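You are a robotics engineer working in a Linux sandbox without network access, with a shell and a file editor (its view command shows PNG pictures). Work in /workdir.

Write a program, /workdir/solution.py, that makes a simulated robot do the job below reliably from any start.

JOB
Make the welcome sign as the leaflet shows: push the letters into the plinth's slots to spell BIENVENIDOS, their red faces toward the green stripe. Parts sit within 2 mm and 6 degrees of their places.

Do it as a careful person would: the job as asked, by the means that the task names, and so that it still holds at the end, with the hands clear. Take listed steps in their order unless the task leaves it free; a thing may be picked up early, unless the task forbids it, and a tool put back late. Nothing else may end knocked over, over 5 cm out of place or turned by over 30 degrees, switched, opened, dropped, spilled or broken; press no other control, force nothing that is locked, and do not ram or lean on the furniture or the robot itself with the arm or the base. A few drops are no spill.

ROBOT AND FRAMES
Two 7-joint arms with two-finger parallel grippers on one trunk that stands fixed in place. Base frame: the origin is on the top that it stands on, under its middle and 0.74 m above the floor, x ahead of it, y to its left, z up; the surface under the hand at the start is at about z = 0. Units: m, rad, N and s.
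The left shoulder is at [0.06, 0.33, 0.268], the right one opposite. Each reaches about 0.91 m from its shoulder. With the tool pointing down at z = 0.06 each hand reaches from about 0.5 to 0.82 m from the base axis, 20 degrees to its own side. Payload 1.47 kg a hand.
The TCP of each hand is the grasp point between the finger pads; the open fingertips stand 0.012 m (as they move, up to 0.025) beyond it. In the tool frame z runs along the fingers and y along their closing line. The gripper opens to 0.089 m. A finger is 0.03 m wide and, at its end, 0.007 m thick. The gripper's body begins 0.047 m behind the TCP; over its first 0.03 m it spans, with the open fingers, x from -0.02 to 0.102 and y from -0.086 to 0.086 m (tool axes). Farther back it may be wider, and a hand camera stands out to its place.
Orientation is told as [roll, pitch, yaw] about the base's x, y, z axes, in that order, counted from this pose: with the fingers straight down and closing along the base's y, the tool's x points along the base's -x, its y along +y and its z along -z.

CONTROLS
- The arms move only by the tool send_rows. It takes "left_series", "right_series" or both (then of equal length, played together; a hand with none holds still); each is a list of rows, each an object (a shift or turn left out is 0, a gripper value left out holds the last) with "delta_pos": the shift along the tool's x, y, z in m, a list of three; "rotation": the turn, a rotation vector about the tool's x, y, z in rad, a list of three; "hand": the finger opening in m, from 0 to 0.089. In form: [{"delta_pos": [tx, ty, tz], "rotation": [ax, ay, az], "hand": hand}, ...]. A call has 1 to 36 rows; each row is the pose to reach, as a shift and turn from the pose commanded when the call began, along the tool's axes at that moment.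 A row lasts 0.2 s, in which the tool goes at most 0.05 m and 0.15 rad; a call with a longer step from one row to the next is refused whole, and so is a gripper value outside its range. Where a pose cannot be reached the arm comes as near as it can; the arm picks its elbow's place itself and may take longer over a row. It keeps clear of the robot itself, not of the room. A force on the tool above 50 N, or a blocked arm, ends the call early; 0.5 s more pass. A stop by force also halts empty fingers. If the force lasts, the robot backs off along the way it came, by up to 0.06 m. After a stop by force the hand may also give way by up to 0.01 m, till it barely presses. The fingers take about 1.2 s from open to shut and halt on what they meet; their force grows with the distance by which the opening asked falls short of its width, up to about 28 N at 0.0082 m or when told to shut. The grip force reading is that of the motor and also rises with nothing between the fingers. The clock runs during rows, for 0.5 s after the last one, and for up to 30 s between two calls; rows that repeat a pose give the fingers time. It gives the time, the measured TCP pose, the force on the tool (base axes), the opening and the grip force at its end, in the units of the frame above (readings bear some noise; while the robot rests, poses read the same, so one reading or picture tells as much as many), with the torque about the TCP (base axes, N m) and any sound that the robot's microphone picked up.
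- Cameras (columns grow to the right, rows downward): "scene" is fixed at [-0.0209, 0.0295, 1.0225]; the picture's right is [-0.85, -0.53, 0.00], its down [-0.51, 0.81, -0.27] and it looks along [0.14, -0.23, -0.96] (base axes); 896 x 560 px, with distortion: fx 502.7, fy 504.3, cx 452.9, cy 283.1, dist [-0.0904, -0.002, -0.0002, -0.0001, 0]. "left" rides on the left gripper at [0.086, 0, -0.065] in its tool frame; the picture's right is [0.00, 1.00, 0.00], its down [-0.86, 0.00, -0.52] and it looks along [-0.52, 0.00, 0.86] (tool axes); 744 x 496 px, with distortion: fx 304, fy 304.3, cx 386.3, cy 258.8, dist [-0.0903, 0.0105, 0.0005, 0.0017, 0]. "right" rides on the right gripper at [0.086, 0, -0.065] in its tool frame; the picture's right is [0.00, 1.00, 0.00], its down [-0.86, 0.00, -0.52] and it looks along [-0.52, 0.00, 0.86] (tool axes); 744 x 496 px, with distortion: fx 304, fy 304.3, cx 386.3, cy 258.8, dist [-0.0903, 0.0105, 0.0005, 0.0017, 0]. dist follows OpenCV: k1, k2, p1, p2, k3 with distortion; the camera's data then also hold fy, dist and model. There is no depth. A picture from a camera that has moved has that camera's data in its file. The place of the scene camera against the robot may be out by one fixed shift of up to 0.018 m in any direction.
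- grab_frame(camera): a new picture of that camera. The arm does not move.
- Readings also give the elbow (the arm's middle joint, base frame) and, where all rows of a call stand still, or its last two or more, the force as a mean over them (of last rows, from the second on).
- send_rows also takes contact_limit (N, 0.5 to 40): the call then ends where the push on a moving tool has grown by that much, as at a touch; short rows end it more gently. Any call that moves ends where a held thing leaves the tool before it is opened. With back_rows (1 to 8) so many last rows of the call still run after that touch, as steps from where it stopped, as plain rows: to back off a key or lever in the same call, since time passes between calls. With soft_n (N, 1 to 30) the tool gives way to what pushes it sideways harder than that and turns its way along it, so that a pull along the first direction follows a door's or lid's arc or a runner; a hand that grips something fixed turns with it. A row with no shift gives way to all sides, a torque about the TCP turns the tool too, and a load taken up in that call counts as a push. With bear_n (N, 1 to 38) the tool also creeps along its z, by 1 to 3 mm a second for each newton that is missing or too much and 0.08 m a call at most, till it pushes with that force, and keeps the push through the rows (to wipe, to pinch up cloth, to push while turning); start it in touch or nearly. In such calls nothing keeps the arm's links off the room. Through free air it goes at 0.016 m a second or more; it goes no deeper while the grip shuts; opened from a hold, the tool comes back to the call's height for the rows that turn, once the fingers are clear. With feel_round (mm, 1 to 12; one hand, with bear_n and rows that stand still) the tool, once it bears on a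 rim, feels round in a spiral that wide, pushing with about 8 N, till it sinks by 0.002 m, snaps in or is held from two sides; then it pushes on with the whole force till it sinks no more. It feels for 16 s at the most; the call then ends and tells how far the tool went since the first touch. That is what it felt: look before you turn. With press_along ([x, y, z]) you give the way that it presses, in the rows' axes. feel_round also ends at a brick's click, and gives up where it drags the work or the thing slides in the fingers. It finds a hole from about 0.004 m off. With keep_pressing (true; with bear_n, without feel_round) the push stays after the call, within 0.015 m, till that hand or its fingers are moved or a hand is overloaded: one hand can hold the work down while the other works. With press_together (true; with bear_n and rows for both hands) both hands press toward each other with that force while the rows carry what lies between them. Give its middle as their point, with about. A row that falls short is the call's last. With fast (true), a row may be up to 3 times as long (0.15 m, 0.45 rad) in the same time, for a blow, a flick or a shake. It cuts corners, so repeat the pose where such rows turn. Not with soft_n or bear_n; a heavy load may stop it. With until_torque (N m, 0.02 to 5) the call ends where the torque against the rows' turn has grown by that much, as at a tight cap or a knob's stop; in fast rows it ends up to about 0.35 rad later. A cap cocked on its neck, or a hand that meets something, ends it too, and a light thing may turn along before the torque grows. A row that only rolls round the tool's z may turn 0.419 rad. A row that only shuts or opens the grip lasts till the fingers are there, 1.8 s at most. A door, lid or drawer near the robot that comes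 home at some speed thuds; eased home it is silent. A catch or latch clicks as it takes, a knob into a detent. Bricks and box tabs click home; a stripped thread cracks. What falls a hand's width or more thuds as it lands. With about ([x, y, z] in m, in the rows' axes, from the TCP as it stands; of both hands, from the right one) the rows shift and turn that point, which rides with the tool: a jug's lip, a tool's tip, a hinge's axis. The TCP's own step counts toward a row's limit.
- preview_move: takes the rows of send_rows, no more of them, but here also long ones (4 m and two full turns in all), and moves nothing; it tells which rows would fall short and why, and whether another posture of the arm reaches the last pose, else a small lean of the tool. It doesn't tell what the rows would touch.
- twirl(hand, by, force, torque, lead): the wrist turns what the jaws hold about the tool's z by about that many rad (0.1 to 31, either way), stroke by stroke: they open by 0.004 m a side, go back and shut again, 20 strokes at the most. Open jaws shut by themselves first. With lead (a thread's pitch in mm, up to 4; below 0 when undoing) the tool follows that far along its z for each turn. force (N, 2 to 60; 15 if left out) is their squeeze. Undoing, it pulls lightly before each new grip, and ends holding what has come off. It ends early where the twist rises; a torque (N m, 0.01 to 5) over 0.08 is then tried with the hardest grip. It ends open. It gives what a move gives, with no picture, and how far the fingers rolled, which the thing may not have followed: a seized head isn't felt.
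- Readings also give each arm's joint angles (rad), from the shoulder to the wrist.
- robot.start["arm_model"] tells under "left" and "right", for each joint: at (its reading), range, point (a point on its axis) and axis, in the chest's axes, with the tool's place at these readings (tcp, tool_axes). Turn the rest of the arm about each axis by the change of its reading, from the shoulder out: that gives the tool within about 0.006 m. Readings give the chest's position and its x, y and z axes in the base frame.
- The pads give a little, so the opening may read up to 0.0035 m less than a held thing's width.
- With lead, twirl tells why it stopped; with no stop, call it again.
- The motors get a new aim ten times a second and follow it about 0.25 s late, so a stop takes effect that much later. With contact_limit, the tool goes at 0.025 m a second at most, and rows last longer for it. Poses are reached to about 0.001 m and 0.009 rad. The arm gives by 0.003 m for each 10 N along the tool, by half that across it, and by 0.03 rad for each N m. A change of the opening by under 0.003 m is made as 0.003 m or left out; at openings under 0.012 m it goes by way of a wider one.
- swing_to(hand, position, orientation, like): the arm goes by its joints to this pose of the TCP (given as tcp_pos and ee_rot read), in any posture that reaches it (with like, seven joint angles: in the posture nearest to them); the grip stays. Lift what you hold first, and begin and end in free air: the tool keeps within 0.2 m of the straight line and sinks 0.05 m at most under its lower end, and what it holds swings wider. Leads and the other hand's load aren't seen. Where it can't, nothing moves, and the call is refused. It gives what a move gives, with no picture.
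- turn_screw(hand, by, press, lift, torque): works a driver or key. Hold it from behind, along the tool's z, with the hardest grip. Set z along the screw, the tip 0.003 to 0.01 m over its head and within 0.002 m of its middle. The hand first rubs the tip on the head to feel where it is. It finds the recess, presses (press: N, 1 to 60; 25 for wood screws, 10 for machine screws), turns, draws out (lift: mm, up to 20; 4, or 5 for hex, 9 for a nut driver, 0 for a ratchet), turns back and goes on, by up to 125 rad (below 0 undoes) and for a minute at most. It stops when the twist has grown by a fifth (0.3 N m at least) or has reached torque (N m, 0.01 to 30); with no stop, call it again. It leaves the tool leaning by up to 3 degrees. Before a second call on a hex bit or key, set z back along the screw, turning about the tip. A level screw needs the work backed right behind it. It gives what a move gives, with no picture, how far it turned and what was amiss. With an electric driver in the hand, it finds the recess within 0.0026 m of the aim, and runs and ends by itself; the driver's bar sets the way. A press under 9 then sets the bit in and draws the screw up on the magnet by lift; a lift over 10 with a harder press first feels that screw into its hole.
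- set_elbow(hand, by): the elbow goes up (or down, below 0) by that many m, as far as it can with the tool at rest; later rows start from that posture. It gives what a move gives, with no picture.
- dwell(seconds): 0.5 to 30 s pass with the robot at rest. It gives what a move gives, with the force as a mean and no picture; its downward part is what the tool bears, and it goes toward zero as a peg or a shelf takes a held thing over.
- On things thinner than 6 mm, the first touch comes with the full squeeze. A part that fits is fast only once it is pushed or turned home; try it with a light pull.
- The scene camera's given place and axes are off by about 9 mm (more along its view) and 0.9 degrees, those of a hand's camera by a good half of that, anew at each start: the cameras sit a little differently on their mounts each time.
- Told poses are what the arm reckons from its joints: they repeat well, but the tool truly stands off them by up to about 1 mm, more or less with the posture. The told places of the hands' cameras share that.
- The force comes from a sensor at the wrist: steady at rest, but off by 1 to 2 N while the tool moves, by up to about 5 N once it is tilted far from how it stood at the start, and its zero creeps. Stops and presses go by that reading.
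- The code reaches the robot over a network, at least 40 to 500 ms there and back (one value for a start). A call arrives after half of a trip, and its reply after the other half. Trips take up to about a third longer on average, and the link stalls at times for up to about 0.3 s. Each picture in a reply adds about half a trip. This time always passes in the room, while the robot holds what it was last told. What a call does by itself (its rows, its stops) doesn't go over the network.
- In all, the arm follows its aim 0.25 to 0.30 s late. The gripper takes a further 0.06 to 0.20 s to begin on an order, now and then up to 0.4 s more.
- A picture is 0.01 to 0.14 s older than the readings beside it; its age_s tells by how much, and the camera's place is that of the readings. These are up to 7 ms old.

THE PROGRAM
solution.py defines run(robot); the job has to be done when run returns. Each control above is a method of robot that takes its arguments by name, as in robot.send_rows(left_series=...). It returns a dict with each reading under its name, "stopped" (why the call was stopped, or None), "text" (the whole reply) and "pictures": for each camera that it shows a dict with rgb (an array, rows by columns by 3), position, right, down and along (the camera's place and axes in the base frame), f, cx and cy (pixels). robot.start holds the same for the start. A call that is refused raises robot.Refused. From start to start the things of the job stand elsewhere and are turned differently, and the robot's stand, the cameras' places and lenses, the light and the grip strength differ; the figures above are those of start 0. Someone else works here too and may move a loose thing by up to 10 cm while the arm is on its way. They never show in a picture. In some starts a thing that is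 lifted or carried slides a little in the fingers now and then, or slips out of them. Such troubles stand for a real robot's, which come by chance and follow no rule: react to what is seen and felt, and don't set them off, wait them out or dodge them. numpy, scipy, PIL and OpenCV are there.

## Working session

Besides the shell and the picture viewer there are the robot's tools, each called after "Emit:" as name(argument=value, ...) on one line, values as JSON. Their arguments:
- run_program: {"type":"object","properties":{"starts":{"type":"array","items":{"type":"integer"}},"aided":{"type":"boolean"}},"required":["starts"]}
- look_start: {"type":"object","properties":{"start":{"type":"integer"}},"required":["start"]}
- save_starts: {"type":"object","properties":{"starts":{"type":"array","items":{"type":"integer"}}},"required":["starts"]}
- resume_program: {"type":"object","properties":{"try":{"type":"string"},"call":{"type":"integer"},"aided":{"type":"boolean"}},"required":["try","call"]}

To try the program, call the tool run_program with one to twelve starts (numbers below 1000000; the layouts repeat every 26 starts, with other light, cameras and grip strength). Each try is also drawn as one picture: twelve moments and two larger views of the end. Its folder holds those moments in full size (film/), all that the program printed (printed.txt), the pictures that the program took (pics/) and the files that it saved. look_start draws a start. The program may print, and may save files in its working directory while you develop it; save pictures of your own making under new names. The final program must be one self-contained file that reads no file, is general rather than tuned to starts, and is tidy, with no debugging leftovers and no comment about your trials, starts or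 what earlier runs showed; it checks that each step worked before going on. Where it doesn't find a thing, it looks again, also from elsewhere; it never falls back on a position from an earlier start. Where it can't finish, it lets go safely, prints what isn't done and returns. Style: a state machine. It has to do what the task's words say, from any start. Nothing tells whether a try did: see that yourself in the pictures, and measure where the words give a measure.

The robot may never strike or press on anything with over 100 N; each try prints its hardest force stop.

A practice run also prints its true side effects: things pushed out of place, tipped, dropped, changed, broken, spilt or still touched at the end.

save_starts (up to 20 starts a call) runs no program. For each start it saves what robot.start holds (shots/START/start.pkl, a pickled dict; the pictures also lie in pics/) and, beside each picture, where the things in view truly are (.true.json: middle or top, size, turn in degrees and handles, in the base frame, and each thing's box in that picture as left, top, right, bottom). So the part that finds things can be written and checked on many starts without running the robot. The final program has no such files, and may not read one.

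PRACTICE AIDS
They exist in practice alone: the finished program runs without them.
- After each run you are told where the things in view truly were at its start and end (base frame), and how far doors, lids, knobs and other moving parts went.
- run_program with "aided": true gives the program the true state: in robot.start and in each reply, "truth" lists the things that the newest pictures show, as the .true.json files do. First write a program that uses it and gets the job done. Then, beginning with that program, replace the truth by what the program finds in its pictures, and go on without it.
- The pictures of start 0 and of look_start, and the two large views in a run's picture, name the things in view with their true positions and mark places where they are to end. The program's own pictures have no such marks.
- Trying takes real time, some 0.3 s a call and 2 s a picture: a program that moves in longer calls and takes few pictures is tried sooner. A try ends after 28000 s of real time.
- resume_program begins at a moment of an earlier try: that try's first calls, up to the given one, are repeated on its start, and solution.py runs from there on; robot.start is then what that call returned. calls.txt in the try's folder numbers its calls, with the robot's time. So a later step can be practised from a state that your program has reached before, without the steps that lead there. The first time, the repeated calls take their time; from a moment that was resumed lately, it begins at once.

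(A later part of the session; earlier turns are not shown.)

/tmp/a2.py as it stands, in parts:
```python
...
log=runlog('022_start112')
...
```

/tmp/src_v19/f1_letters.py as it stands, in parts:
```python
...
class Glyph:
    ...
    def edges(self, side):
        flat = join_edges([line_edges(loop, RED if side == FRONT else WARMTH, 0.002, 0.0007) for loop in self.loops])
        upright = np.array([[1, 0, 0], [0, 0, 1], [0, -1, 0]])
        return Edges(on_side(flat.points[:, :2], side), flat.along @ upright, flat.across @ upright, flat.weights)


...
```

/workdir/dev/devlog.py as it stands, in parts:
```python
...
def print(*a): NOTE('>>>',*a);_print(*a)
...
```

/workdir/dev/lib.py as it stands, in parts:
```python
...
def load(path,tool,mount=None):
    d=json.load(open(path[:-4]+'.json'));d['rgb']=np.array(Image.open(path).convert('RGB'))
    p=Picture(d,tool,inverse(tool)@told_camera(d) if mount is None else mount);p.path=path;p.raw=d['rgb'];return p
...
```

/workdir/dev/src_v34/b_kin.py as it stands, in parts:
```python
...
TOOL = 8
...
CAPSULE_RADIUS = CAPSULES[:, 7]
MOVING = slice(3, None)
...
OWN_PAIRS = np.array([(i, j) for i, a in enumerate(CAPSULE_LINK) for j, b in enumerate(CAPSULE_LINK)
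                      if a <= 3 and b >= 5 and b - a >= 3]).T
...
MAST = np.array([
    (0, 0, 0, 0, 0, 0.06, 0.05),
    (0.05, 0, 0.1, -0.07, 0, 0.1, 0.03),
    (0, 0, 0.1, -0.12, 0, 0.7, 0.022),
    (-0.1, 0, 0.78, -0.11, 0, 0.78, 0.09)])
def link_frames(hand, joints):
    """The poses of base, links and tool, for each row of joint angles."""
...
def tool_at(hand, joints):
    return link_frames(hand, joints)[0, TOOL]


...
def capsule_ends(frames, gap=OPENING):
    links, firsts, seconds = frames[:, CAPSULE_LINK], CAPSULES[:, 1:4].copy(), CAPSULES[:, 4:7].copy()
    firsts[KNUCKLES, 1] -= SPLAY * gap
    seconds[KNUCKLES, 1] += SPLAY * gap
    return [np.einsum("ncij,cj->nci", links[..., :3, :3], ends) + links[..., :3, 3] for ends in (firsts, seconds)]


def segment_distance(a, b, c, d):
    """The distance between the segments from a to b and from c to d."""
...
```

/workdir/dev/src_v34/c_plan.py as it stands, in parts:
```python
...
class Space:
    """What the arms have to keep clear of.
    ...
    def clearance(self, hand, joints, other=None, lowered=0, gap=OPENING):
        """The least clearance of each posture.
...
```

View /workdir/runs/035_start155/film.png

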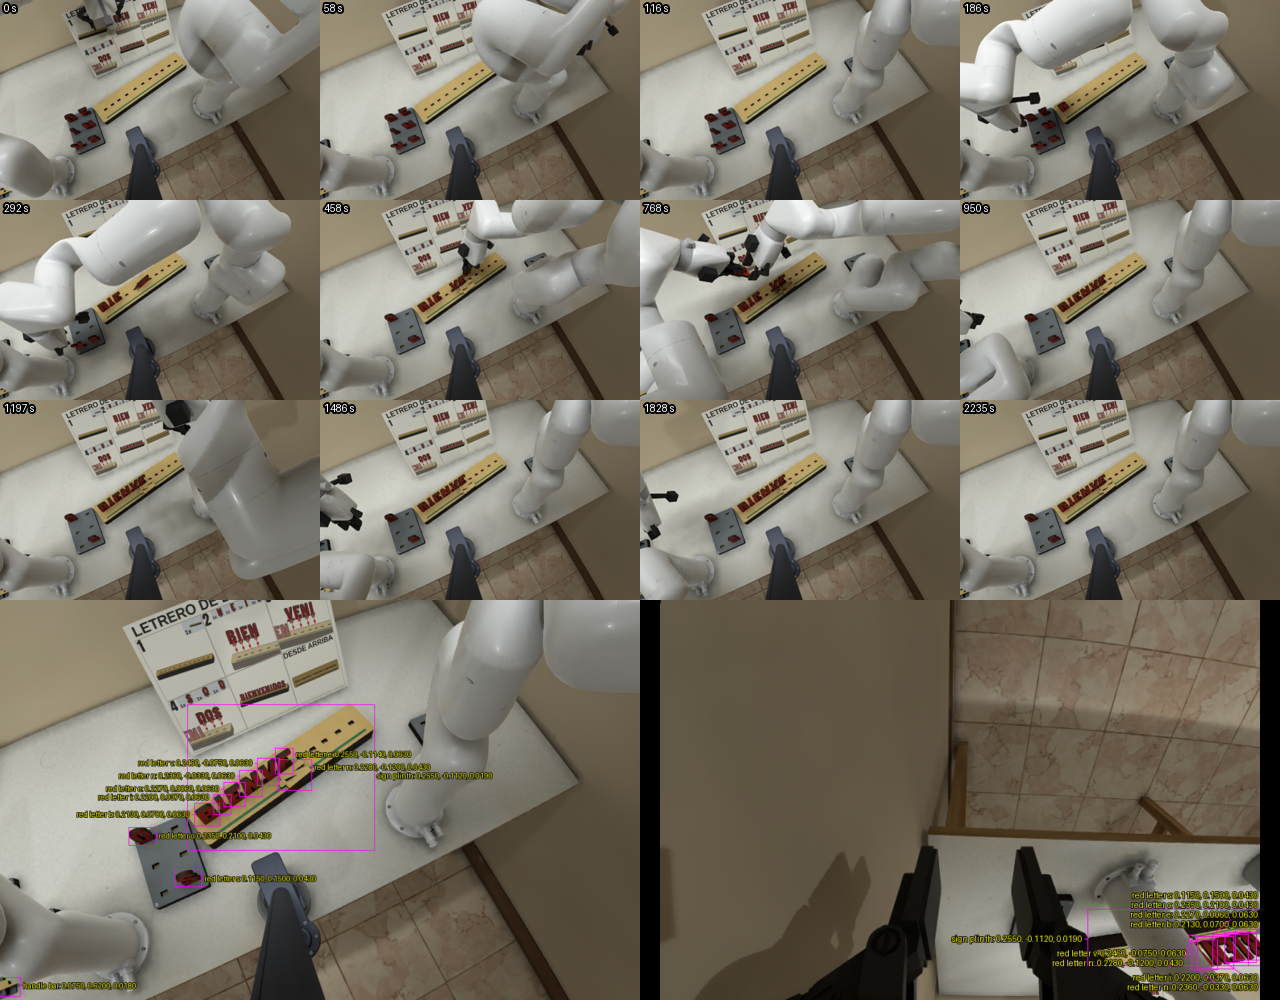

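```bash
cd /workdir; python3 - <<'E'
import sys; sys.path.append('dev')
exec(open('dev/lib.py').read())
L=pickle.load(open('runs/035_start155/log.pkl','rb'))
e=L[951]; print(e['args']); print(e['reply']['text'][:1500])
q0=L[950]['joints']['right']; q1=np.array(e['args']['like']); qs=e['joints']['right']
print(q0,q1,qs,(qs-q0)/(q1-q0))
sp=Space()
for s in np.linspace(0,1,21):
    q=q0+s*(q1-q0); a,b=capsule_ends(link_frames('right',q[None]),0.03)
    ymin=(np.minimum(a[0,:,1],b[0,:,1])-CAPSULE_RADIUS)
    print(round(s,2),tool_at('right',q)[:3,3],'min y',ymin.min().round(3),ymin.argmin(),sp.clearance('right',q,L[950]['joints']['left']))
E
cat dev/src/b_kin.py | sed -n 1,147p
```

```text
{'hand': 'right', 'position': [0.150515277441705, -0.14917287953397954, 0.3006487941751301], 'orientation': [0.3042410588931366, -0.0647977233806003, -0.6312513496125023], 'like': [-2.8539999999999996, -1.824, -0.241674298902029, 2.5228648307500485, -0.7525776127740381, 2.6329560250750705, 0.3720146984822785]}
clock: 2228.5
left_tcp_pos: [-0.238, 0.6619, 0.2797]
left_ee_rot: [-0.007, -0.009, -0.042]
left_force: [0.7, 0.5, 0.4]
left_moment: [-0.06, 0.08, -0.01]
left_finger_gap: 0.03
left_finger_force: 0.1
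left_joint angles: [-2.208, -0.098, -0.091, 1.998, -0.009, 1.253, 0.805]
left_elbow: [0.042, 0.3459, 0.5648]
right_tcp_pos: [-0.0938, -0.6367, 0.3029]
right_ee_rot: [0.119, -0.152, 0.944]
right_force: [0.4, 0.6, 0.5]
right_moment: [-0.06, 0.11, 0.05]
right_finger_gap: 0.03
right_finger_force: 0.0
right_joint angles: [-1.906, -0.316, -0.063, 2.122, -0.099, 1.511, 0.241]
right_elbow: [0.0711, -0.29, 0.5629]
chest position: [0.0003, -0.0003, 0.2681]
chest axes: [[1.0, 0.0007, 0.0], [-0.0007, 1.0, 0.0], [0.0, 0.0, 1.0]]
head pan, tilt: [-0.447, 1.175]
stops so far: 1, the hardest at 60 N
stopped (right hand): the force on the tool passed its limit at 60 N (the readings are from after the stop); the commanded pose is now the measured one
[-2.15  -0.103 -0.147  2.002 -0.014  1.25   0.81 ] [-2.854  -1.824  -0.2417  2.5229 -0.7526  2.633   0.372 ] [-1.906 -0.316 -0.063  2.122 -0.099  1.511  0.241] [-0.3466  0.1238 -0.8873  0.2304  0.1151  0.1887  1.2991]
0.0 [-0.2379 -0.6612  0.2797] min y -0.721 18 [0.0091]
0.05 [-0.2387 -0.6246  0.3004] min y -0.685 18 [0.0446]
0.1 [-0.2368 -0.5871  0.3191] min y -0.649 18 [0.0809]
0.15 [-0.2322 -0.5491  0.3357] min y -0.612 18 [0.0958]
0.2 [-0.2247 -0.5112  0.3502] min y -0.577 13 [0.0916]
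0.25 [-0.2145 -0.4735  0.3625] min y -0.545 13 [0.0874]
0.3 [-0.2016 -0.4365  0.3726] min y -0.515 13 [0.0831]
0.35 [-0.1861 -0.4005  0.3806] min y -0.485 13 [0.0789]
0.4 [-0.168  -0.3659  0.3863] min y -0.456 13 [0.0747]
0.45 [-0.1477 -0.333   0.3899] min y -0.433 3 [0.0705]
0.5 [-0.1252 -0.302   0.3913] min y -0.434 3 [0.0662]
0.55 [-0.1009 -0.2734  0.3906] min y -0.436 3 [0.062]
0.6 [-0.075  -0.2473  0.3878] min y -0.437 3 [0.0578]
0.65 [-0.0477 -0.224   0.383 ] min y -0.438 3 [0.0536]
0.7 [-0.0195 -0.2036  0.3763] min y -0.439 3 [0.0493]
0.75 [ 0.0093 -0.1864  0.3677] min y -0.441 3 [0.0451]
0.8 [ 0.0385 -0.1723  0.3573] min y -0.442 3 [0.0409]
0.85 [ 0.0676 -0.1616  0.3453] min y -0.443 3 [0.0367]
0.9 [ 0.0962 -0.1542  0.3317] min y -0.444 3 [0.0324]
0.95 [ 0.1239 -0.15    0.3168] min y -0.444 3 [0.0282]
1.0 [ 0.1505 -0.1492  0.3006] min y -0.445 3 [0.0185]
# ---------------------------------------------------------------------------------------------
# The arms' kinematics and shape.  The left arm is the mirror image of the right one.
# ---------------------------------------------------------------------------------------------

SHOULDER = np.array([0.06, -0.33, 0.268])
MIRROR = np.diag([1.0, -1.0, 1.0, 1.0])
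UPPER_ARM = (0.0525, 0.293)
FOREARM = (0.0775, 0.3425)
WRIST = (0.076, 0.097)
FLANGE_TO_TCP = 0.15
OPENING, NARROW_OPENING, WIDEST = 0.03, 0.016, 0.089
JOINT_LOW = np.array([-3.054, -2.024, -3.054, 0.45, -3.054, -1.658, -3.054])
JOINT_HIGH = np.array([3.054, 2.059, 3.054, 3.159, 3.054, 3.106, 3.054])
LINKS = [pose(shift, (quarters * np.pi / 2, 0, 0)) for shift, quarters in (
    ((0, 0, SHOULDER[2]), 0), ((0, 0, 0), -1), ((0, -UPPER_ARM[1], 0), 1), ((UPPER_ARM[0], 0, 0), 1),
    ((FOREARM[0], -FOREARM[1], 0), 1), ((0, 0, 0), 1), ((*WRIST, 0), -1))]
TOOL = 8

# Capsules: the link's number, two points in the link's frame, the radius.
CAPSULES = np.array([
    (0, 0, 0, 0, 0, 0, 0.16, 0.054),
    (1, 0, 0, -0.11, 0, 0, 0, 0.052),
    (1, 0, -0.012, 0, 0, 0.04, 0, 0.052),
    (2, 0, 0, 0.07, 0, -0.125, 0.07, 0.048),
    (2, 0, -0.125, 0.07, 0, -0.125, 0, 0.048),
    (2, 0, -0.125, 0, 0, -0.19, 0, 0.044),
    (3, 0, 0, -0.1, 0.0525, 0, 0, 0.044),
    (3, 0.0525, 0.015, 0, 0.0525, -0.04, 0, 0.044),
    (4, 0, 0, 0.06, 0.0775, -0.085, 0.06, 0.04),
    (4, 0.0775, -0.085, 0.06, 0.0775, -0.085, 0, 0.042),
    (4, 0.0775, -0.085, 0, 0.0775, -0.16, 0, 0.04),
    (5, 0, 0, -0.17, 0, 0.055, -0.09, 0.033),
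    (5, 0, 0.055, -0.09, 0, 0.055, 0, 0.033),
    (6, 0, 0, 0, 0.076, -0.01, 0, 0.04),
    (6, 0.076, -0.01, 0, 0.076, 0.07, 0, 0.04),
    (TOOL, 0, 0, -0.15, 0, 0, -0.08, 0.044),
    (TOOL, 0, -0.013, -0.08, 0, 0.013, -0.08, 0.038),
    (TOOL, 0.086, 0, -0.072, 0.04, 0, -0.125, 0.02),
    (TOOL, 0, -0.033, -0.052, 0, 0.033, -0.052, 0.015),
    (TOOL, 0, 0, -0.03, 0, 0, 0.035, 0.035)])
CAPSULE_LINK = CAPSULES[:, 0].astype(int)
CAPSULE_RADIUS = CAPSULES[:, 7]
MOVING = slice(3, None)
FINGERS, WHOLE_HAND = 1, 5      # how many of the last capsules they are
KNUCKLES, SPLAY = -2, 0.38      # their capsule, which grows at each end by this share of the finger opening
OWN_PAIRS = np.array([(i, j) for i, a in enumerate(CAPSULE_LINK) for j, b in enumerate(CAPSULE_LINK)
                      if a <= 3 and b >= 5 and b - a >= 3]).T
# The mast between the arms: foot, plate, pole and head.
MAST = np.array([
    (0, 0, 0, 0, 0, 0.06, 0.05),
    (0.05, 0, 0.1, -0.07, 0, 0.1, 0.03),
    (0, 0, 0.1, -0.12, 0, 0.7, 0.022),
    (-0.1, 0, 0.78, -0.11, 0, 0.78, 0.09)])


def link_frames(hand, joints):
    """The poses of base, links and tool, for each row of joint angles."""
    angles = np.array(joints, float).reshape(-1, 7)
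    angles[:, 3] = np.pi - angles[:, 3]
    spins = np.tile(np.eye(4), (len(angles), 7, 1, 1))
    spins[..., 0, 0] = spins[..., 1, 1] = np.cos(angles)
    spins[..., 1, 0] = np.sin(angles)
    spins[..., 0, 1] = -spins[..., 1, 0]
    frames = np.empty((len(angles), TOOL + 1, 4, 4))
    frames[:, 0] = pose(SHOULDER * (1, 1, 0))
    for joint, link in enumerate(LINKS):
        frames[:, joint + 1] = frames[:, joint] @ link @ spins[:, joint]
    frames[:, TOOL] = frames[:, TOOL - 1] @ pose(FLANGE_TO_TCP * UP)
    if hand == "left":
        frames = MIRROR @ frames
        frames[:, TOOL] = frames[:, TOOL] @ MIRROR
    return frames


def tool_at(hand, joints):
    return link_frames(hand, joints)[0, TOOL]


def postures(hand, tool, count=90):
    """Joint angles that put the tool at this pose, sampled over the last joint."""
    if hand == "left":
        tool = MIRROR @ tool @ MIRROR
    q7 = np.linspace(JOINT_LOW[6], JOINT_HIGH[6], count)
    x6 = np.outer(np.cos(q7), tool[:3, 0]) - np.outer(np.sin(q7), tool[:3, 1])
    z6 = np.cross(x6, tool[:3, 2])
    wrist = tool[:3, 3] - (FLANGE_TO_TCP + WRIST[1]) * tool[:3, 2] - WRIST[0] * x6 - SHOULDER
    reach, outward = np.linalg.norm(wrist, axis=1), unit(wrist)
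    upper, fore = np.hypot(*UPPER_ARM), np.hypot(*FOREARM)
    with np.errstate(invalid="ignore", divide="ignore"):
        bend = np.arccos((upper ** 2 + fore ** 2 - reach ** 2) / (2 * upper * fore))
        bend = (bend - np.arctan2(*UPPER_ARM) - np.arctan2(*FOREARM))[:, None]
        sin, cos = np.sin(bend), np.cos(bend)
        ahead = (UPPER_ARM[0] + FOREARM[0] * cos + FOREARM[1] * sin) / reach[:, None]
        above = (UPPER_ARM[1] + FOREARM[0] * sin - FOREARM[1] * cos) / reach[:, None]
        slant = dot(z6, outward)[:, None]
        across = z6 - slant * outward
        swivel = np.arccos((cos * above - sin * ahead) * slant
                           / ((sin * above + cos * ahead) * np.sqrt(1 - slant ** 2)))
    found = []
    for side in (1, -1):
        spoke = np.cos(swivel) * unit(across) + side * np.sin(swivel) * np.cross(outward, unit(across))
        x3, z3 = ahead * outward + above * spoke, above * outward - ahead * spoke
        y3 = np.cross(z3, x3)
        x4, z5 = cos * x3 + sin * z3, sin * x3 - cos * z3
        x5 = np.cross(z5, z6)
        q1, q2 = np.arctan2(z3[:, 1], z3[:, 0]), np.arccos(np.clip(z3[:, 2], -1, 1))
        q3 = np.arctan2(y3[:, 2], -x3[:, 2])
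        rest = (np.pi - bend[:, 0], np.arctan2(-dot(x5, y3), dot(x5, x4)),
                np.arctan2(dot(x6, z5), dot(x6, x5)), q7)
        found.append(np.column_stack((q1, q2, q3, *rest)))
        found.append(np.column_stack((wrap(q1 + np.pi), -q2, wrap(q3 + np.pi), *rest)))
    found = np.concatenate(found)
    return found[((found > JOINT_LOW) & (found < JOINT_HIGH)).all(axis=1)]


def follow(hand, joints, tool, steps=6):
    """The joint angles that each given posture comes to when its tool goes straight to a pose (or each to its own)."""
    joints = np.array(joints, float).reshape(-1, 7)
    senses = np.array([1, 1, 1, -1, 1, 1, 1])[:, None] * (-1 if hand == "left" else 1)
    for share in [1 / left for left in range(steps, 0, -1)] + [1, 1]:
        frames = link_frames(hand, joints)
        axes, tips = frames[:, 1:TOOL, :3, 2] * senses, frames[:, TOOL, :3, 3]
        rates = np.concatenate((np.cross(axes, tips[:, None] - frames[:, 1:TOOL, :3, 3]), axes), axis=2)
        turns = Rotation.from_matrix(tool[..., :3, :3] @ frames[:, TOOL, :3, :3].transpose(0, 2, 1))
        error = np.concatenate((tool[..., :3, 3] - tips, turns.as_rotvec()), axis=1)
        weights = np.linalg.solve(rates.transpose(0, 2, 1) @ rates + 1e-5 * np.eye(6), error[..., None])
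        joints = joints + share * (rates @ weights)[..., 0]
    return joints


def capsule_ends(frames, gap=OPENING):
    links, firsts, seconds = frames[:, CAPSULE_LINK], CAPSULES[:, 1:4].copy(), CAPSULES[:, 4:7].copy()
    firsts[KNUCKLES, 1] -= SPLAY * gap
    seconds[KNUCKLES, 1] += SPLAY * gap
    return [np.einsum("ncij,cj->nci", links[..., :3, :3], ends) + links[..., :3, 3] for ends in (firsts, seconds)]


def segment_distance(a, b, c, d):
    """The distance between the segments from a to b and from c to d."""
    u, v, w = b - a, d - c, a - c
    uu, uv, vv, uw, vw = dot(u, u), dot(u, v), dot(v, v), dot(u, w), dot(v, w)
    s = np.clip((uv * vw - vv * uw) / (uu * vv - uv * uv + 1e-12), 0, 1)
    t = np.clip((uv * s + vw) / vv, 0, 1)
    s = np.clip((uv * t - uw) / uu, 0, 1)
    return np.linalg.norm(w + s[..., None] * u - t[..., None] * v, axis=-1)
```

```bash
cd /workdir; cat > /tmp/sw.py <<'E'
import glob,pickle,numpy as np
np.set_printoptions(precision=2,suppress=True,linewidth=200)
rows=[]
for f in sorted(glob.glob('runs/0[23]*/log.pkl')):
    try: L=pickle.load(open(f,'rb'))
    except Exception as ex: continue
    prev=None
    for e in L:
        if e['control']=='swing_to' and 'reply' in e and prev is not None and 'like' in e['args']:
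            h=e['args']['hand']; like=np.array(e['args']['like']); q=e['joints'][h]
            rows.append((f[5:-8],e['n'],h,prev['joints'][h],like,q,e['reply']['stopped'],e['reply']['clock']-clock))
        if 'reply' in e:
            prev=e; clock=e['reply'].get('clock',None) or clock
pickle.dump(rows,open('/tmp/sw.pkl','wb'))
dev=np.array([abs(r[4]-r[5]).max() for r in rows])
print(len(rows),[(t,(dev>t).sum()) for t in (0.1,0.25,0.5,1,2)])
for r,d in zip(rows,dev):
    if d>0.7 or r[6]: print(r[0],r[1],r[2][0],'from',r[3],'like',r[4],'got',r[5],(r[6] or '')[20:70])
E
python3 /tmp/sw.py | cut -c1-290
```

```text
8518 [(0.1, np.int64(454)), (0.25, np.int64(100)), (0.5, np.int64(73)), (1, np.int64(47)), (2, np.int64(32))]
022_start105 30 l from [-2.11 -0.36 -0.01  1.77  0.19  1.72  0.83] like [-0.8  -1.42  0.07  2.15  0.64  1.6   0.76] got [ 0.57 -0.74  0.21  1.7   2.66 -1.45 -1.26] 
022_start105 280 l from [-2.22 -0.1  -0.07  2.   -0.01  1.25  0.81] like [-1.41 -0.91 -0.23  1.96 -0.19  1.55  0.99] got [-0.64 -0.54 -0.56  1.43  2.66 -1.66 -1.87] 
022_start110 30 l from [-2.2  -0.32 -0.08  2.16 -0.1   1.18  0.71] like [-1.81 -1.25  0.    2.07 -0.01  1.1   1.26] got [-0.96 -0.7   0.1   1.44  2.32 -1.48 -1.27] 
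022_start111 296 r from [ 1.6   0.39 -0.4   1.68  0.16  1.11  2.72] like [ 1.62 -0.44 -0.39  2.57 -0.12  0.84  2.46] got [ 1.59  0.39 -0.4   1.68  0.16  1.11  2.72] : the held thing left the tool; the commanded pose
022_start111 393 l from [-0.45 -0.78  0.25  2.61  0.28  1.61  2.13] like [-1.73 -1.27  0.35  2.26 -0.19  1.45  1.73] got [-0.98 -1.05  0.23  2.2  -0.64  1.73  2.24] 
022_start112 123 l from [-1.39 -0.28  0.29  1.76  0.12  2.29 -0.07] like [-2.85 -0.97  0.11  1.89 -0.17  1.38  0.63] got [-2.14 -0.38 -0.01  1.22  2.47 -1.66 -2.16] 
022_start112 195 r from [-1.18 -0.31 -0.29  2.73 -2.24 -0.93 -1.87] like [-0.42 -1.67 -0.26  2.96 -0.23  0.89 -1.07] got [-1.48 -0.94 -0.02  2.6  -2.24 -1.1   0.79] 
022_start112 847 l from [-2.09 -0.57  0.03  2.29 -0.03  1.36  0.8 ] like [-0.71 -1.12 -0.17  2.09 -0.05  1.76 -0.12] got [-1.05 -0.58 -0.15  1.73 -2.98 -1.65  2.71] 
022_start112 871 r from [-2.31 -0.43 -0.02  2.38 -0.07  1.74  1.33] like [-2.68 -1.82 -0.35  2.54 -1.27  2.71  0.86] got [ 0.41 -1.46  0.62  2.7   0.7   1.28 -1.13] 
022_start112 985 r from [-1.6  -0.44  0.39  2.43  0.08  1.54  1.65] like [-2.3  -0.1   0.    2.    0.    1.25  0.8 ] got [-1.83 -0.33  0.24  2.29  0.04  1.44  1.34] : the force on the tool passed its limit at 81 N (
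022_start112 988 r from [-1.67 -0.57  0.36  2.58  0.21  1.21  1.52] like [-2.3  -0.1   0.    2.    0.    1.25  0.8 ] got [-2.   -0.31  0.08  2.27  0.08  1.22  1.05] : the force on the tool passed its limit at 59 N (
022_start112 1009 r from [-0.87 -1.28  0.76  2.09  0.77  1.95  1.2 ] like [-2.42 -1.82 -0.45  1.57 -1.34  2.65  0.4 ] got [-0.66 -0.5   1.59  1.69  0.58  1.81 -1.22] 
022_start112 1026 l from [ 0.65  0.5  -2.    2.33 -2.63 -1.07 -1.22] like [-0.42 -0.77 -0.2   2.49  0.13  1.74  1.59] got [ 0.47  0.26 -1.68  2.37 -2.48 -0.92 -0.72]  the force on the tool passed its limit at 78 N (t
022_start112 1028 l from [ 0.45  0.24 -1.67  2.37 -2.48 -0.92 -0.74] like [ 0.45 -0.76  0.07  2.63  0.05  1.26 -0.07] got [ 0.53  0.26 -1.75  2.4  -2.46 -0.9  -0.69]  the force on the tool passed its limit at 78 N (t
022_start112 1030 l from [ 0.52  0.24 -1.73  2.39 -2.46 -0.9  -0.7 ] like [ 0.11 -1.69 -0.06  2.96  0.01  1.12 -0.91] got [-0.99 -1.06  0.14  2.64 -2.32 -1.25  1.09] 
022_start112 1792 l from [-1.01 -0.12  1.91  2.02  0.28  1.39  1.68] like [-1.76 -1.82  0.43  1.84  1.43  2.91  0.55] got [-1.02 -1.11  1.05  1.94  0.95  2.02  0.96] 
022_start112 1798 l from [-1.69 -1.56  0.49  0.82  2.46  2.28  1.23] like [-1.82 -1.69  0.44  1.65  1.73  2.53  0.8 ] got [-1.13 -0.96  1.16  1.71  0.87  1.64  1.02] 
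022_start112 2269 r from [-2.22 -0.91 -0.48  1.84 -0.54  2.19 -0.14] like [-2.41 -1.82  0.03  2.57 -0.99  2.89 -0.95] got [ 1.01 -1.48  0.13  2.84  0.18  1.14 -2.86] 
022_start112 2271 r from [ 1.01 -1.48  0.13  2.84  0.18  1.14 -2.86] like [-0.78 -1.56 -0.36  2.07 -0.81  1.68 -1.45] got [-1.75 -1.09 -0.51  2.14  0.02  1.29 -2.19] 
022_start118 327 l from [-1.66 -0.55  0.05  1.64 -0.28  1.94  1.56] like [-2.39 -1.07  0.08  2.27  0.25  1.02  1.94] got [-1.4  -0.61 -0.19  1.7   2.58 -1.22 -0.51] 
022_start118 407 r from [-1.38 -0.59  0.3   2.56 -0.08  1.32  1.87] like [-1.81 -1.82  0.57  1.9  -0.4   2.77  0.82] got [-1.2  -1.29  0.82  1.89  0.35  2.8   2.33] 
022_start118 1046 r from [-1.43 -1.39  0.7   2.23  1.2   1.86 -1.59] like [-1.59 -1.61  0.48  1.98  1.51  2.33 -1.61] got [-0.73 -0.94  0.81  2.05  0.84  1.43 -1.29] 
022_start118 1047 r from [-0.73 -0.94  0.81  2.05  0.84  1.43 -1.29] like [-1.76 -1.82  0.26  1.73  1.83  2.8  -1.63] got [-0.81 -0.9   1.18  1.81  0.77  1.65 -1.32] 
023_start110 30 l from [-2.21 -0.31 -0.07  2.16 -0.11  1.18  0.71] like [-1.82 -1.24  0.02  2.07 -0.01  1.1   1.26] got [-0.99 -0.69  0.12  1.44  2.33 -1.48 -1.28] 
023_start110 223 r from [ 2.   -0.38 -1.03  2.43 -0.07  1.76  1.16] like [ 2.27  1.16 -2.85  2.12 -0.31  2.05  0.56] got [ 1.1  -0.98 -0.18  1.93 -0.32  2.71  2.25] 
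023_start110 372 r from [-1.96 -0.79 -0.17  2.8   1.85 -0.14 -2.04] like [-2.59 -1.82 -0.07  2.96  0.23  1.06 -2.85] got [-2.87 -1.12 -0.17  2.56 -2.6  -0.94 -0.25] 
023_start110 383 r from [ 1.54 -1.4  -0.62  2.76 -0.77  1.7  -2.13] like [ 1.66 -1.71 -0.51  2.65 -1.05  1.69 -2.44] got [ 0.81 -1.29 -0.39  2.75 -0.47  1.05 -2.98] 
023_start112 327 l from [-1.31 -0.43  1.02  1.9  -0.95  1.48 -0.55] like [-1.85 -1.37  0.1   1.99 -0.05  0.97  0.61] got [ 0.57 -0.77  0.24  1.9  -2.07  2.56  1.27] 
023_start118 300 l from [-1.   -0.96  0.95  2.58 -2.38 -1.34  1.03] like [-0.92 -0.88  1.42  2.04 -2.25 -1.39  0.1 ] got [-0.97 -0.93  1.15  2.36 -2.33 -1.36  0.67]  the held thing left the tool; the commanded pose 
023_start130 1327 r from [-1.28  0.71  2.14  2.4   2.23 -0.95  1.72] like [-1.75 -0.53  0.98  2.5   0.67  0.67  1.12] got [-1.42  0.34  1.78  2.42  1.72 -0.45  1.5 ] : the force on the tool passed its limit at 101 N 
024_start110 30 l from [-2.21 -0.31 -0.07  2.16 -0.11  1.18  0.71] like [-1.82 -1.24  0.01  2.07 -0.01  1.1   1.26] got [-0.99 -0.69  0.11  1.44  2.33 -1.48 -1.28] 
024_start110 205 r from [ 2.03  0.91 -2.69  2.66  0.47  1.38  1.27] like [ 1.15  1.6  -2.28  2.52 -0.19  1.2   2.27] got [ 2.03  0.78 -2.53  2.42 -0.92  1.79  3.01] 
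024_start131 180 l from [-2.4  -0.41  0.07  2.24 -0.06  1.43  0.58] like [-1.44 -0.89 -0.11  2.09 -0.43  1.41 -0.61] got [ 0.28  0.49 -2.65  1.53 -2.8  -1.42  1.83] 
024_start131 186 l from [-0.78 -0.25  0.64  2.23 -2.79 -1.11 -1.3 ] like [-0.51  1.15  1.5   2.11 -0.7  -0.21 -2.72] got [ 0.78  0.53 -0.35  1.77 -1.11 -1.17 -1.35] 
024_start131 367 l from [ 1.65 -1.4  -0.77  2.8  -0.76  1.65 -0.16] like [ 1.36  0.16 -0.32  1.95 -0.12  1.07 -0.15] got [ 1.58 -1.14 -0.69  2.65 -0.64  1.54 -0.17]  the held thing left the tool; the commanded pose 
024_start134 292 l from [-2.19 -0.1  -0.11  2.   -0.01  1.25  0.81] like [-2.1  -1.07  0.38  2.03 -0.57  1.75  1.42] got [-0.84 -0.77  0.1   1.92 -1.03  2.44  2.03] 
024_start136 206 r from [ 2.79  1.73 -2.57  2.96  0.7   1.24  0.59] like [ 2.36  1.11 -2.05  2.81  1.28 -0.22  0.35] got [ 1.31 -0.46 -0.63  2.66  1.24 -1.46 -0.25] 
024_start138 309 l from [-1.9  -0.82 -0.01  2.61 -0.55  1.06  0.9 ] like [-0.13 -1.61 -0.2   2.96 -0.75  0.91  0.14] got [-1.38 -1.1   0.12  2.6  -2.31 -0.89  1.75] 
024_start139 275 l from [-1.93 -0.32 -0.55  1.91  0.28  1.75  0.53] like [-0.91 -1.11  0.06  2.   -0.09  1.24  0.55] got [-0.18 -0.55  0.03  1.36  2.44 -1.53 -2.14] 
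026_start148 191 l from [ 0.61 -0.96  0.43  2.77  0.34  1.3   2.85] like [-0.67 -1.82 -0.21  2.96  0.49  1.36  1.15] got [ 0.71 -1.43 -0.15  2.64  2.58 -1.07 -0.7 ] 
027_start145 420 r from [ 0.09 -0.62  0.89  2.43  0.53  1.21 -1.16] like [ 0.03 -0.76  0.87  2.57  0.6   1.19 -1.06] got [-0.   -0.78  0.89  2.57  0.62  1.21 -1.08] : the held thing left the tool; the commanded pose
027_start149 29 l from [-2.3  -0.33 -0.26  1.98  0.02  1.56  0.81] like [-1.75 -1.05  0.    2.11  0.08  1.3  -0.11] got [-0.73 -0.6  -0.22  1.55  2.56 -1.49 -2.65] 
028_start18 272 l from [-0.33 -0.85  0.73  2.46  0.5   1.52 -0.95] like [-2.31 -1.46  0.61  1.88 -0.37  1.47 -0.31] got [-1.46 -0.69  0.89  1.77 -1.15  2.16  0.27] 
028_start18 470 l from [-2.14 -0.59  0.18  2.03 -0.03  1.68  0.99] like [-2.76 -1.82 -0.47  2.44 -1.05  2.7   0.66] got [-0.01 -1.59  0.72  2.58  0.8   1.67 -1.74] 
028_start5 420 l from [ 1.64 -1.4  -0.77  2.81 -0.76  1.65 -0.16] like [ 1.53 -0.11 -0.33  2.17 -0.08  1.11  0.29] got [ 1.62 -1.23 -0.7   2.72 -0.66  1.57 -0.1 ]  the held thing left the tool; the commanded pose 
029_start0 20 r from [-1.56 -0.1  -0.04  2.6  -0.    1.25  0.81] like [-2.3  -0.1   0.    2.    0.    1.25  0.8 ] got [-1.62 -0.1  -0.12  2.48 -0.01  1.25  0.81] : the force on the tool passed its limit at 223 N 
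032_start18 160 r from [-1.73  0.85  2.75  2.8  -0.32  1.18  2.89] like [-2.17  1.37  2.77  2.21 -1.35  2.1   2.28] got [-1.35 -0.97  0.28  2.34  0.3   1.01  1.04] 
032_start19 31 l from [-2.3  -0.33 -0.27  1.98  0.02  1.55  0.81] like [-1.74 -1.05 -0.    2.11  0.08  1.29 -0.1 ] got [-2.37 -0.55  0.14  1.54 -2.65 -1.45  2.66] 
033_start15 254 l from [-2.2  -0.34 -0.18  1.93 -0.    1.36  0.59] like [-2.05 -1.65  0.62  2.96 -0.16  0.52  1.63] got [-0.99 -1.23  0.11  2.84 -1.33  1.34  2.43] 
033_start25 330 l from [-0.65  1.1   2.13  2.57  1.6  -1.42 -0.95] like [-1.33  0.56  2.41  2.76  0.88 -1.37 -1.69] got [-0.52 -1.06  0.81  2.94 -0.28 -0.68  0.07] 
033_start25 363 l from [-0.28 -0.71  0.28  2.61  0.05  1.29  0.19] like [-2.04 -1.16  0.48  1.5   0.53  2.09  1.38] got [-1.3  -0.76  0.66  1.55  0.01  1.9   1.97] 
033_start25 489 l from [-2.17 -0.1  -0.12  2.   -0.02  1.25  0.82] like [-2.52 -1.82 -0.22  2.37 -0.97  2.81 -0.27] got [ 0.18 -1.4   0.53  2.57  0.69  1.59 -2.73] 
033_start25 491 l from [-0.38 -0.66  1.17  2.21  0.63  1.26 -2.47] like [-2.4  -1.82 -0.04  1.68  0.82  2.76 -2.85] got [-0.91 -0.87  0.95  1.89  0.17  1.84 -1.42] 
033_start25 493 l from [-1.77 -1.08  0.79  1.97  0.38  2.37 -0.67] like [-2.02 -1.82 -0.04  1.34 -0.26  2.76 -0.71] got [-2.99 -1.09 -1.19  1.48 -0.18  2.41 -2.31] 
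033_start5 137 l from [-2.18 -0.1  -0.11  2.   -0.01  1.24  0.81] like [-1.93 -1.17 -0.32  2.1   0.5   1.67  0.55] got [-1.61 -0.73 -0.46  1.68 -2.69 -1.57 -2.56] 
033_start5 223 l from [-0.35 -0.46  0.26  2.52  0.34  1.57 -0.66] like [-1.73 -1.17  0.04  2.14  0.03  1.68 -0.68] got [-2.46 -0.73  0.16  1.78 -2.77 -1.65  1.96] 
035_start155 580 r from [-1.89 -0.77  0.4   2.64  0.47  1.45  1.68] like [-2.85 -1.82 -0.5   2.52 -0.7   2.49  0.38] got [ 0.18 -1.58  0.61  2.63  0.59  1.87 -2.19] 
035_start155 582 r from [-0.9  -0.96  0.81  2.54  0.6   1.29 -1.05] like [-1.83 -1.82  0.19  2.04  0.05  2.41 -1.24] got [-0.42 -1.1   0.62  2.07  0.06  2.3   0.4 ] 
035_start155 645 r from [-2.84 -1.42 -1.28  1.53 -0.92  1.83  1.93] like [-2.85 -1.82 -0.38  2.58 -0.7   2.52  1.28] got [ 0.36 -1.61  0.5   2.73  0.53  1.74 -1.18] 
035_start155 677 r from [-1.9  -0.68 -0.1   2.43 -0.34  2.    1.03] like [-2.79 -1.82 -0.31  2.47 -1.03  2.61  1.5 ] got [ 0.11 -1.48  0.54  2.61  0.76  1.64 -0.82] 
035_start155 737 r from [-2.79 -0.77  0.38  2.45 -0.25  1.82  1.55] like [-2.85 -1.82 -0.34  2.58 -1.13  2.52  0.44] got [ 0.36 -1.51  0.53  2.72  0.73  1.44 -1.62] 
035_start155 952 r from [-2.15 -0.1  -0.15  2.   -0.01  1.25  0.81] like [-2.85 -1.82 -0.24  2.52 -0.75  2.63  0.37] got [-1.91 -0.32 -0.06  2.12 -0.1   1.51  0.24] : the force on the tool passed its limit at 60 N (
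035_start158 338 r from [ 0.19  0.73  1.51  1.87 -0.76  1.3  -2.85] like [-0.14  0.14  1.37  2.07 -0.15  1.23 -2.12] got [-0.14  0.13  1.36  2.07 -0.14  1.22 -2.13] : the held thing left the tool; the commanded pose
035_start159 289 r from [ 2.59  1.53 -2.27  2.73  0.9   1.79  1.52] like [ 2.59  1.22 -2.45  2.59  0.62  1.67  1.46] got [ 2.53  1.26 -2.44  2.58  0.65  1.71  1.41] : the held thing left the tool; the commanded pose
```

```bash
cd /workdir; cat > /tmp/sw2.py <<'E'
exec(open('dev/lib.py').read())
np.set_printoptions(precision=2,suppress=True,linewidth=200)
rows=[r for r in pickle.load(open('/tmp/sw.pkl','rb')) if not r[6]]
def feats(r):
    h,q0,q1=r[2],r[3],r[4]
    Q=q0+np.linspace(0,1,25)[:,None]*(q1-q0)
    F=link_frames(h,Q); tips=F[:,TOOL,:3,3]
    stray=segment_distance(tips,tips+1e-6,tips[:1],tips[-1:]+1e-6).max()
    sink=min(tips[0,2],tips[-1,2])-tips[:,2].min()
    a,b=capsule_ends(F); i,j=OWN_PAIRS
    own=(segment_distance(a[:,i],b[:,i],a[:,j],b[:,j])-CAPSULE_RADIUS[i]-CAPSULE_RADIUS[j]).min(axis=1)
    fixed=MAST; m=(segment_distance(a[:,MOVING,None],b[:,MOVING,None],fixed[:,:3],fixed[:,3:6])-fixed[:,6]-CAPSULE_RADIUS[MOVING,None]).min(axis=(1,2))
    tilt=np.degrees(np.arccos(-F[:,TOOL,2,2]))
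    # stray against same-share point
    st2=np.linalg.norm(tips-(tips[0]+np.linspace(0,1,25)[:,None]*(tips[-1]-tips[0])),axis=1).max()
    return [stray,st2,sink,own.min(),own[-1],m.min(),tilt.max(),tilt[-1],abs(q1-q0).max(),q1[1],q1[5],F[-1,4,2,3],tips[-1,2]]
X=np.array([feats(r) for r in rows]); d=np.array([abs(r[4]-r[5]).max() for r in rows])
pickle.dump((rows,X,d),open('/tmp/sw2.pkl','wb'))
print('stray st2 sink own ownend mast tiltmax tiltend span q2 q6 elbz tipz')
for p in (0.1,1,50,99,99.9): print(p,np.percentile(X[d<0.25],p,axis=0))
for r,x,dd in zip(rows,X,d):
    if dd>0.5: print(r[0][4:],r[1],r[2][0],np.round(dd,1),np.round(x[:6]*1000).astype(int),x[6:9].round(1),x[9:].round(2),tool_at(r[2],r[4])[:3,3])
E
python3 /tmp/sw2.py | cut -c1-200
```

```text
stray st2 sink own ownend mast tiltmax tiltend span q2 q6 elbz tipz
0.1 [ 0.    0.    0.    0.01  0.02  0.01   nan   nan  0.05 -1.84 -1.51  0.23  0.17]
1 [ 0.    0.    0.    0.02  0.02  0.03   nan   nan  0.12 -1.78 -1.46  0.25  0.19]
50 [ 0.02  0.02  0.    0.09  0.12  0.12   nan   nan  0.94 -0.65  1.24  0.51  0.21]
99 [0.16 0.19 0.02 0.22 0.23 0.25  nan  nan 3.43 1.09 2.28 0.57 0.52]
99.9 [0.31 0.33 0.03 0.23 0.23 0.28  nan  nan 4.29 1.5  2.84 0.57 0.71]
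start5 28 l 0.6 [ 34  51   0 185 189  79] [32.7 32.7  0.9] [-0.88  1.41  0.49  0.52] [-0.18  0.6   0.52]
start104 51 l 0.5 [ 90  91   0  99 180  65] [64.6 64.6  0.8] [-1.26  1.4   0.41  0.65] [0.15 0.46 0.65]
start105 30 l 3.1 [144 146   0 174 174  33] [53.3 53.3  1.3] [-1.42  1.6   0.36  0.58] [0.24 0.27 0.58]
start105 280 l 3.2 [ 50  56   0 185 188  77] [29.7 29.7  0.8] [-0.91  1.55  0.49  0.54] [-0.03  0.59  0.54]
start105 311 l 0.7 [149 155   0 136 217  96] [75.7 75.7  1.5] [-1.02  1.32  0.46  0.8 ] [0.28 0.43 0.8 ]
start110 30 l 2.6 [ 71  71   0 172 179  76] [69.8 69.8  0.9] [-1.25  1.1   0.41  0.69] [0.01 0.52 0.69]
start111 27 l 0.5 [101 102   0  76  76  83] [14.  13.2  1.2] [-1.29  2.14  0.4   0.43] [0.19 0.39 0.43]
start111 393 l 0.7 [ 87  87   0  91 164  50] [49.2 49.2  1.3] [-1.27  1.45  0.4   0.52] [0.09 0.53 0.52]
start112 68 l 0.6 [ 94  97   0 164 208 131] [75.  75.   0.6] [-1.01  1.24  0.46  0.76] [0.21 0.53 0.76]
start112 123 l 3.0 [132 133   0 131 193 199] [50.2 50.2  1.5] [-0.97  1.38  0.48  0.64] [-0.17  0.41  0.64]
start112 195 r 2.0 [142 181   0  80  80 109] [73.9 54.5  2. ] [-1.67  0.89  0.29  0.37] [ 0.27 -0.49  0.37]
start112 847 l 3.4 [ 65  72   0 162 178  78] [23.8 23.8  1.4] [-1.12  1.76  0.44  0.5 ] [0.14 0.48 0.5 ]
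start112 871 r 3.1 [128 129   0  65 105  41] [35.9 30.6  1.4] [-1.82  2.71  0.24  0.31] [ 0.15 -0.05  0.31]
start112 1006 r 0.5 [ 11  13   0 141 141  54] [17.6 14.6  0.7] [-1.72  2.64  0.27  0.36] [ 0.37 -0.09  0.36]
start112 1009 r 2.0 [337 354   0 104 125  -5] [37.4 21.2  2.1] [-1.82  2.65  0.24  0.29] [0.15 0.09 0.29]
start112 1030 l 2.4 [223 223   3  80  80 198] [56.1 43.4  2.5] [-1.69  1.12  0.29  0.33] [0.29 0.31 0.33]
start112 1792 l 0.9 [110 150   7  82  82  57] [30.5 10.8  1.7] [-1.82  2.91  0.24  0.3 ] [0.32 0.04 0.3 ]
start112 1798 l 0.9 [ 54  55   0 200 200  57] [10.5 10.2  0.8] [-1.69  2.53  0.28  0.36] [0.44 0.01 0.36]
start112 2269 r 3.4 [24 25  0 41 41 49] [36.7 36.7  0.9] [-1.82  2.89  0.25  0.34] [ 0.15 -0.1   0.34]
start112 2271 r 1.0 [261 263   0  83 180  97] [49.7 48.9  1.8] [-1.56  1.68  0.32  0.53] [-0.16 -0.53  0.53]
start118 327 l 2.4 [ 19  24   6 163 163 156] [53.1 53.1  0.9] [-1.07  1.02  0.46  0.56] [-0.11  0.59  0.56]
start118 407 r 1.5 [165 165   0  57  57  61] [43.  42.9  1.4] [-1.82  2.77  0.24  0.39] [ 0.14 -0.13  0.39]
start118 792 r 0.5 [162 189   0  90 223  58] [73.2 58.1  1.4] [-0.99  2.1   0.46  0.66] [0.19 0.22 0.66]
start118 1046 r 0.9 [ 16  16   0 149 186  25] [26.4 23.8  0.5] [-1.61  2.33  0.3   0.41] [ 0.4  -0.07  0.41]
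start118 1047 r 1.1 [ 84  98   0 137 137  -4] [27.9  4.6  1.4] [-1.82  2.8   0.24  0.33] [0.33 0.04 0.33]
start110 30 l 2.6 [ 72  72   0 173 180  81] [69.6 69.6  0.9] [-1.24  1.1   0.41  0.69] [0.02 0.52 0.69]
start110 223 r 2.7 [163 167  15  57 123  55] [61.1 31.5  1.8] [1.16 2.05 0.43 0.48] [ 0.11 -0.41  0.48]
start110 372 r 2.8 [118 123   0  70  79 137] [80.3 56.9  1.6] [-1.82  1.06  0.25  0.39] [-0.11 -0.48  0.39]
start110 383 r 0.8 [  9   9   0  51 120 259] [35.  35.   0.3] [-1.71  1.69  0.27  0.34] [ 0.34 -0.24  0.34]
start112 327 l 2.4 [ 96  98   0 181 186  84] [89.  89.   1.2] [-1.37  0.97  0.38  0.77] [0.07 0.45 0.77]
start116 646 l 0.6 [161 168   0  99  99 219] [38.2 38.2  1.7] [-1.82  2.11  0.23  0.36] [0.26 0.49 0.36]
start110 30 l 2.6 [ 72  72   0 173 180  80] [69.8 69.8  0.9] [-1.24  1.1   0.41  0.69] [0.01 0.52 0.69]
start110 205 r 0.9 [ 51  53   0 125 139  62] [78.9 78.9  1. ] [1.6  1.2  0.29 0.46] [ 0.14 -0.56  0.46]
start131 180 l 2.8 [ 26  27   0 166 178  87] [35.6 35.6  1.2] [-0.89  1.41  0.49  0.52] [-0.04  0.62  0.52]
start131 186 l 1.9 [ 60 114  16 125 143 225] [85.  85.   2.1] [ 1.15 -0.21  0.38  0.36] [ 0.47 -0.16  0.36]
start134 292 l 1.3 [ 46  46   0 183 183 181] [54.7 54.7  1. ] [-1.07  1.75  0.45  0.58] [-0.03  0.47  0.58]
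start136 206 r 1.6 [34 43  0 65 78 47] [85.7 85.7  1.5] [ 1.11 -0.22  0.42  0.42] [ 0.45 -0.37  0.42]
start138 309 l 1.8 [93 93  0 80 80 39] [57.8 57.8  1.8] [-1.61  0.91  0.31  0.38] [0.3  0.48 0.38]
start139 275 l 2.8 [103 103   0 185 185  64] [58.3 58.3  1. ] [-1.11  1.24  0.45  0.65] [0.21 0.51 0.65]
start148 158 l 0.5 [ 52  52   0 188 189  68] [58.6 58.6  0.9] [-1.02  1.2   0.46  0.66] [0.18 0.56 0.66]
start148 191 l 2.4 [ 53  56   0  61  73 118] [54.  54.   1.7] [-1.82  1.36  0.24  0.35] [0.26 0.36 0.35]
start143 30 l 0.6 [138 140   0 197 214 128] [79.3 79.3  1.7] [-0.99  1.13  0.46  0.78] [0.37 0.46 0.78]
start149 29 l 2.8 [ 52  52   0 177 177  84] [45.2 45.2  0.9] [-1.05  1.3   0.46  0.57] [0.03 0.59 0.57]
start1 29 l 0.6 [ 68  69   0 185 186  85] [8.  8.  0.9] [-0.86  2.13  0.5   0.53] [-0.04  0.46  0.53]
start18 272 l 0.9 [151 160   0 119 194  41] [87.5 87.5  2. ] [-1.46  1.47  0.34  0.67] [0.17 0.47 0.67]
start18 470 l 2.8 [166 169   0  95  95  42] [19.  18.8  1.2] [-1.82  2.7   0.24  0.28] [0.15 0.08 0.28]
start18 160 r 2.5 [125 128   0  77 168 135] [42. 42.  1.] [1.37 2.1  0.37 0.48] [ 0.28 -0.6   0.48]
start19 31 l 2.8 [ 51  51   0 176 176  83] [45.5 45.5  0.9] [-1.05  1.29  0.46  0.57] [0.03 0.59 0.57]
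start15 254 l 1.2 [ 42  69   0  52  52 167] [81.9 81.9  1.3] [-1.65  0.52  0.29  0.44] [0.02 0.62 0.44]
start25 330 l 1.8 [ 26  42   0  51  51 191] [91.6 91.6  0.7] [ 0.56 -1.37  0.54  0.43] [0.44 0.14 0.43]
start25 363 l 0.7 [ 50  90   0 126 214  83] [30.6 30.6  1.8] [-1.16  2.09  0.43  0.57] [0.33 0.4  0.57]
start25 489 l 2.7 [162 164   0  59  59  88] [22.6 19.7  1.7] [-1.82  2.81  0.24  0.33] [0.15 0.08 0.33]
start25 491 l 1.5 [ 90 207   0  84  84  40] [29.8 29.8  2. ] [-1.82  2.76  0.25  0.4 ] [0.35 0.22 0.4 ]
start25 493 l 1.6 [ 98 101   0  45  63  98] [48.5 48.5  0.8] [-1.82  2.76  0.25  0.41] [0.14 0.05 0.41]
start25 737 r 0.5 [ 27  27   0  94  95 204] [53.6 53.6  1. ] [-1.84  1.13  0.22  0.32] [ 0.25 -0.14  0.32]
start5 137 l 3.2 [ 51  51   0 178 178  77] [53.6 53.6  1.1] [-1.17  1.67  0.43  0.57] [0.02 0.49 0.57]
start5 223 l 3.3 [126 126   0 120 174  59] [30.7 27.9  1.4] [-1.17  1.68  0.43  0.51] [0.05 0.5  0.51]
start155 580 r 3.0 [168 168   0 -10  77  77] [15.4  7.9  1.3] [-1.82  2.49  0.24  0.27] [ 0.1  -0.15  0.27]
start155 582 r 1.6 [125 126   0  50  57   8] [31.  31.   1.1] [-1.82  2.41  0.24  0.41] [ 0.13 -0.23  0.41]
start155 645 r 3.2 [83 91  0 72 72 23] [28.6 13.   1. ] [-1.82  2.52  0.24  0.27] [ 0.11 -0.16  0.27]
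start155 677 r 2.9 [116 116   0  52 119  58] [38.6 19.7  1.1] [-1.82  2.61  0.24  0.31] [ 0.15 -0.09  0.31]
start155 680 r 0.5 [ 79  84   0  55 194  49] [86.8 86.8  1.4] [-1.5   1.88  0.33  0.69] [ 0.04 -0.23  0.69]
start155 737 r 3.2 [ 88  90   0  71 133  72] [39.4 26.4  1.1] [-1.82  2.52  0.24  0.31] [ 0.13 -0.08  0.31]/tmp/sw2.py:13: RuntimeWarning: invalid value encountered in arccos
  tilt=np.degrees(np.arccos(-F[:,TOOL,2,2]))
```

```bash
cd /workdir; cat > /tmp/sw3.py <<'E'
import pickle,numpy as np
rows,X,d=pickle.load(open('/tmp/sw2.pkl','rb'))
Q=np.array([r[4] for r in rows]); bad=d>0.5
def rate(name,v,edges):
    print(name,' '.join(f"[{a},{b}):{(bad&(v>=a)&(v<b)).sum()}/{((v>=a)&(v<b)).sum()}" for a,b in zip(edges,edges[1:])))
rate('tipz',X[:,12],[0,.25,.3,.35,.4,.45,.5,.55,.6,.7,1])
rate('|q2|',abs(Q[:,1]),[0,.8,1,1.2,1.4,1.5,1.6,1.7,1.8,2.1])
rate('q6',Q[:,5],[-2,-1,-.4,.4,1,2,2.2,2.4,2.6,3.2])
rate('tilt',X[:,7],[0,10,20,30,40,50,60,70,80,100])
ok=(X[:,12]<0.42)&(abs(Q[:,1])<1.6)
print('moderate',(bad&ok).sum(),ok.sum(),'others',(bad&~ok).sum(),(~ok).sum())
E
python3 /tmp/sw3.py
```

```text
tipz [0,0.25):0/6618 [0.25,0.3):5/1076 [0.3,0.35):9/342 [0.35,0.4):10/168 [0.4,0.45):7/104 [0.45,0.5):4/60 [0.5,0.55):7/68 [0.55,0.6):7/21 [0.6,0.7):10/29 [0.7,1):4/18
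|q2| [0,0.8):1/4779 [0.8,1):7/1098 [1,1.2):15/1302 [1.2,1.4):8/699 [1.4,1.5):2/241 [1.5,1.6):3/145 [1.6,1.7):6/85 [1.7,1.8):2/57 [1.8,2.1):19/98
q6 [-2,-1):1/1458 [-1,-0.4):0/336 [-0.4,0.4):2/205 [0.4,1):4/545 [1,2):31/5707 [2,2.2):7/114 [2.2,2.4):1/58 [2.4,2.6):5/41 [2.6,3.2):12/40
tilt [0,10):3/4440 [10,20):8/1979 [20,30):7/678 [30,40):9/462 [40,50):8/381 [50,60):13/201 [60,70):4/116 [70,80):4/60 [80,100):7/26
moderate 2 8007 others 61 497
```

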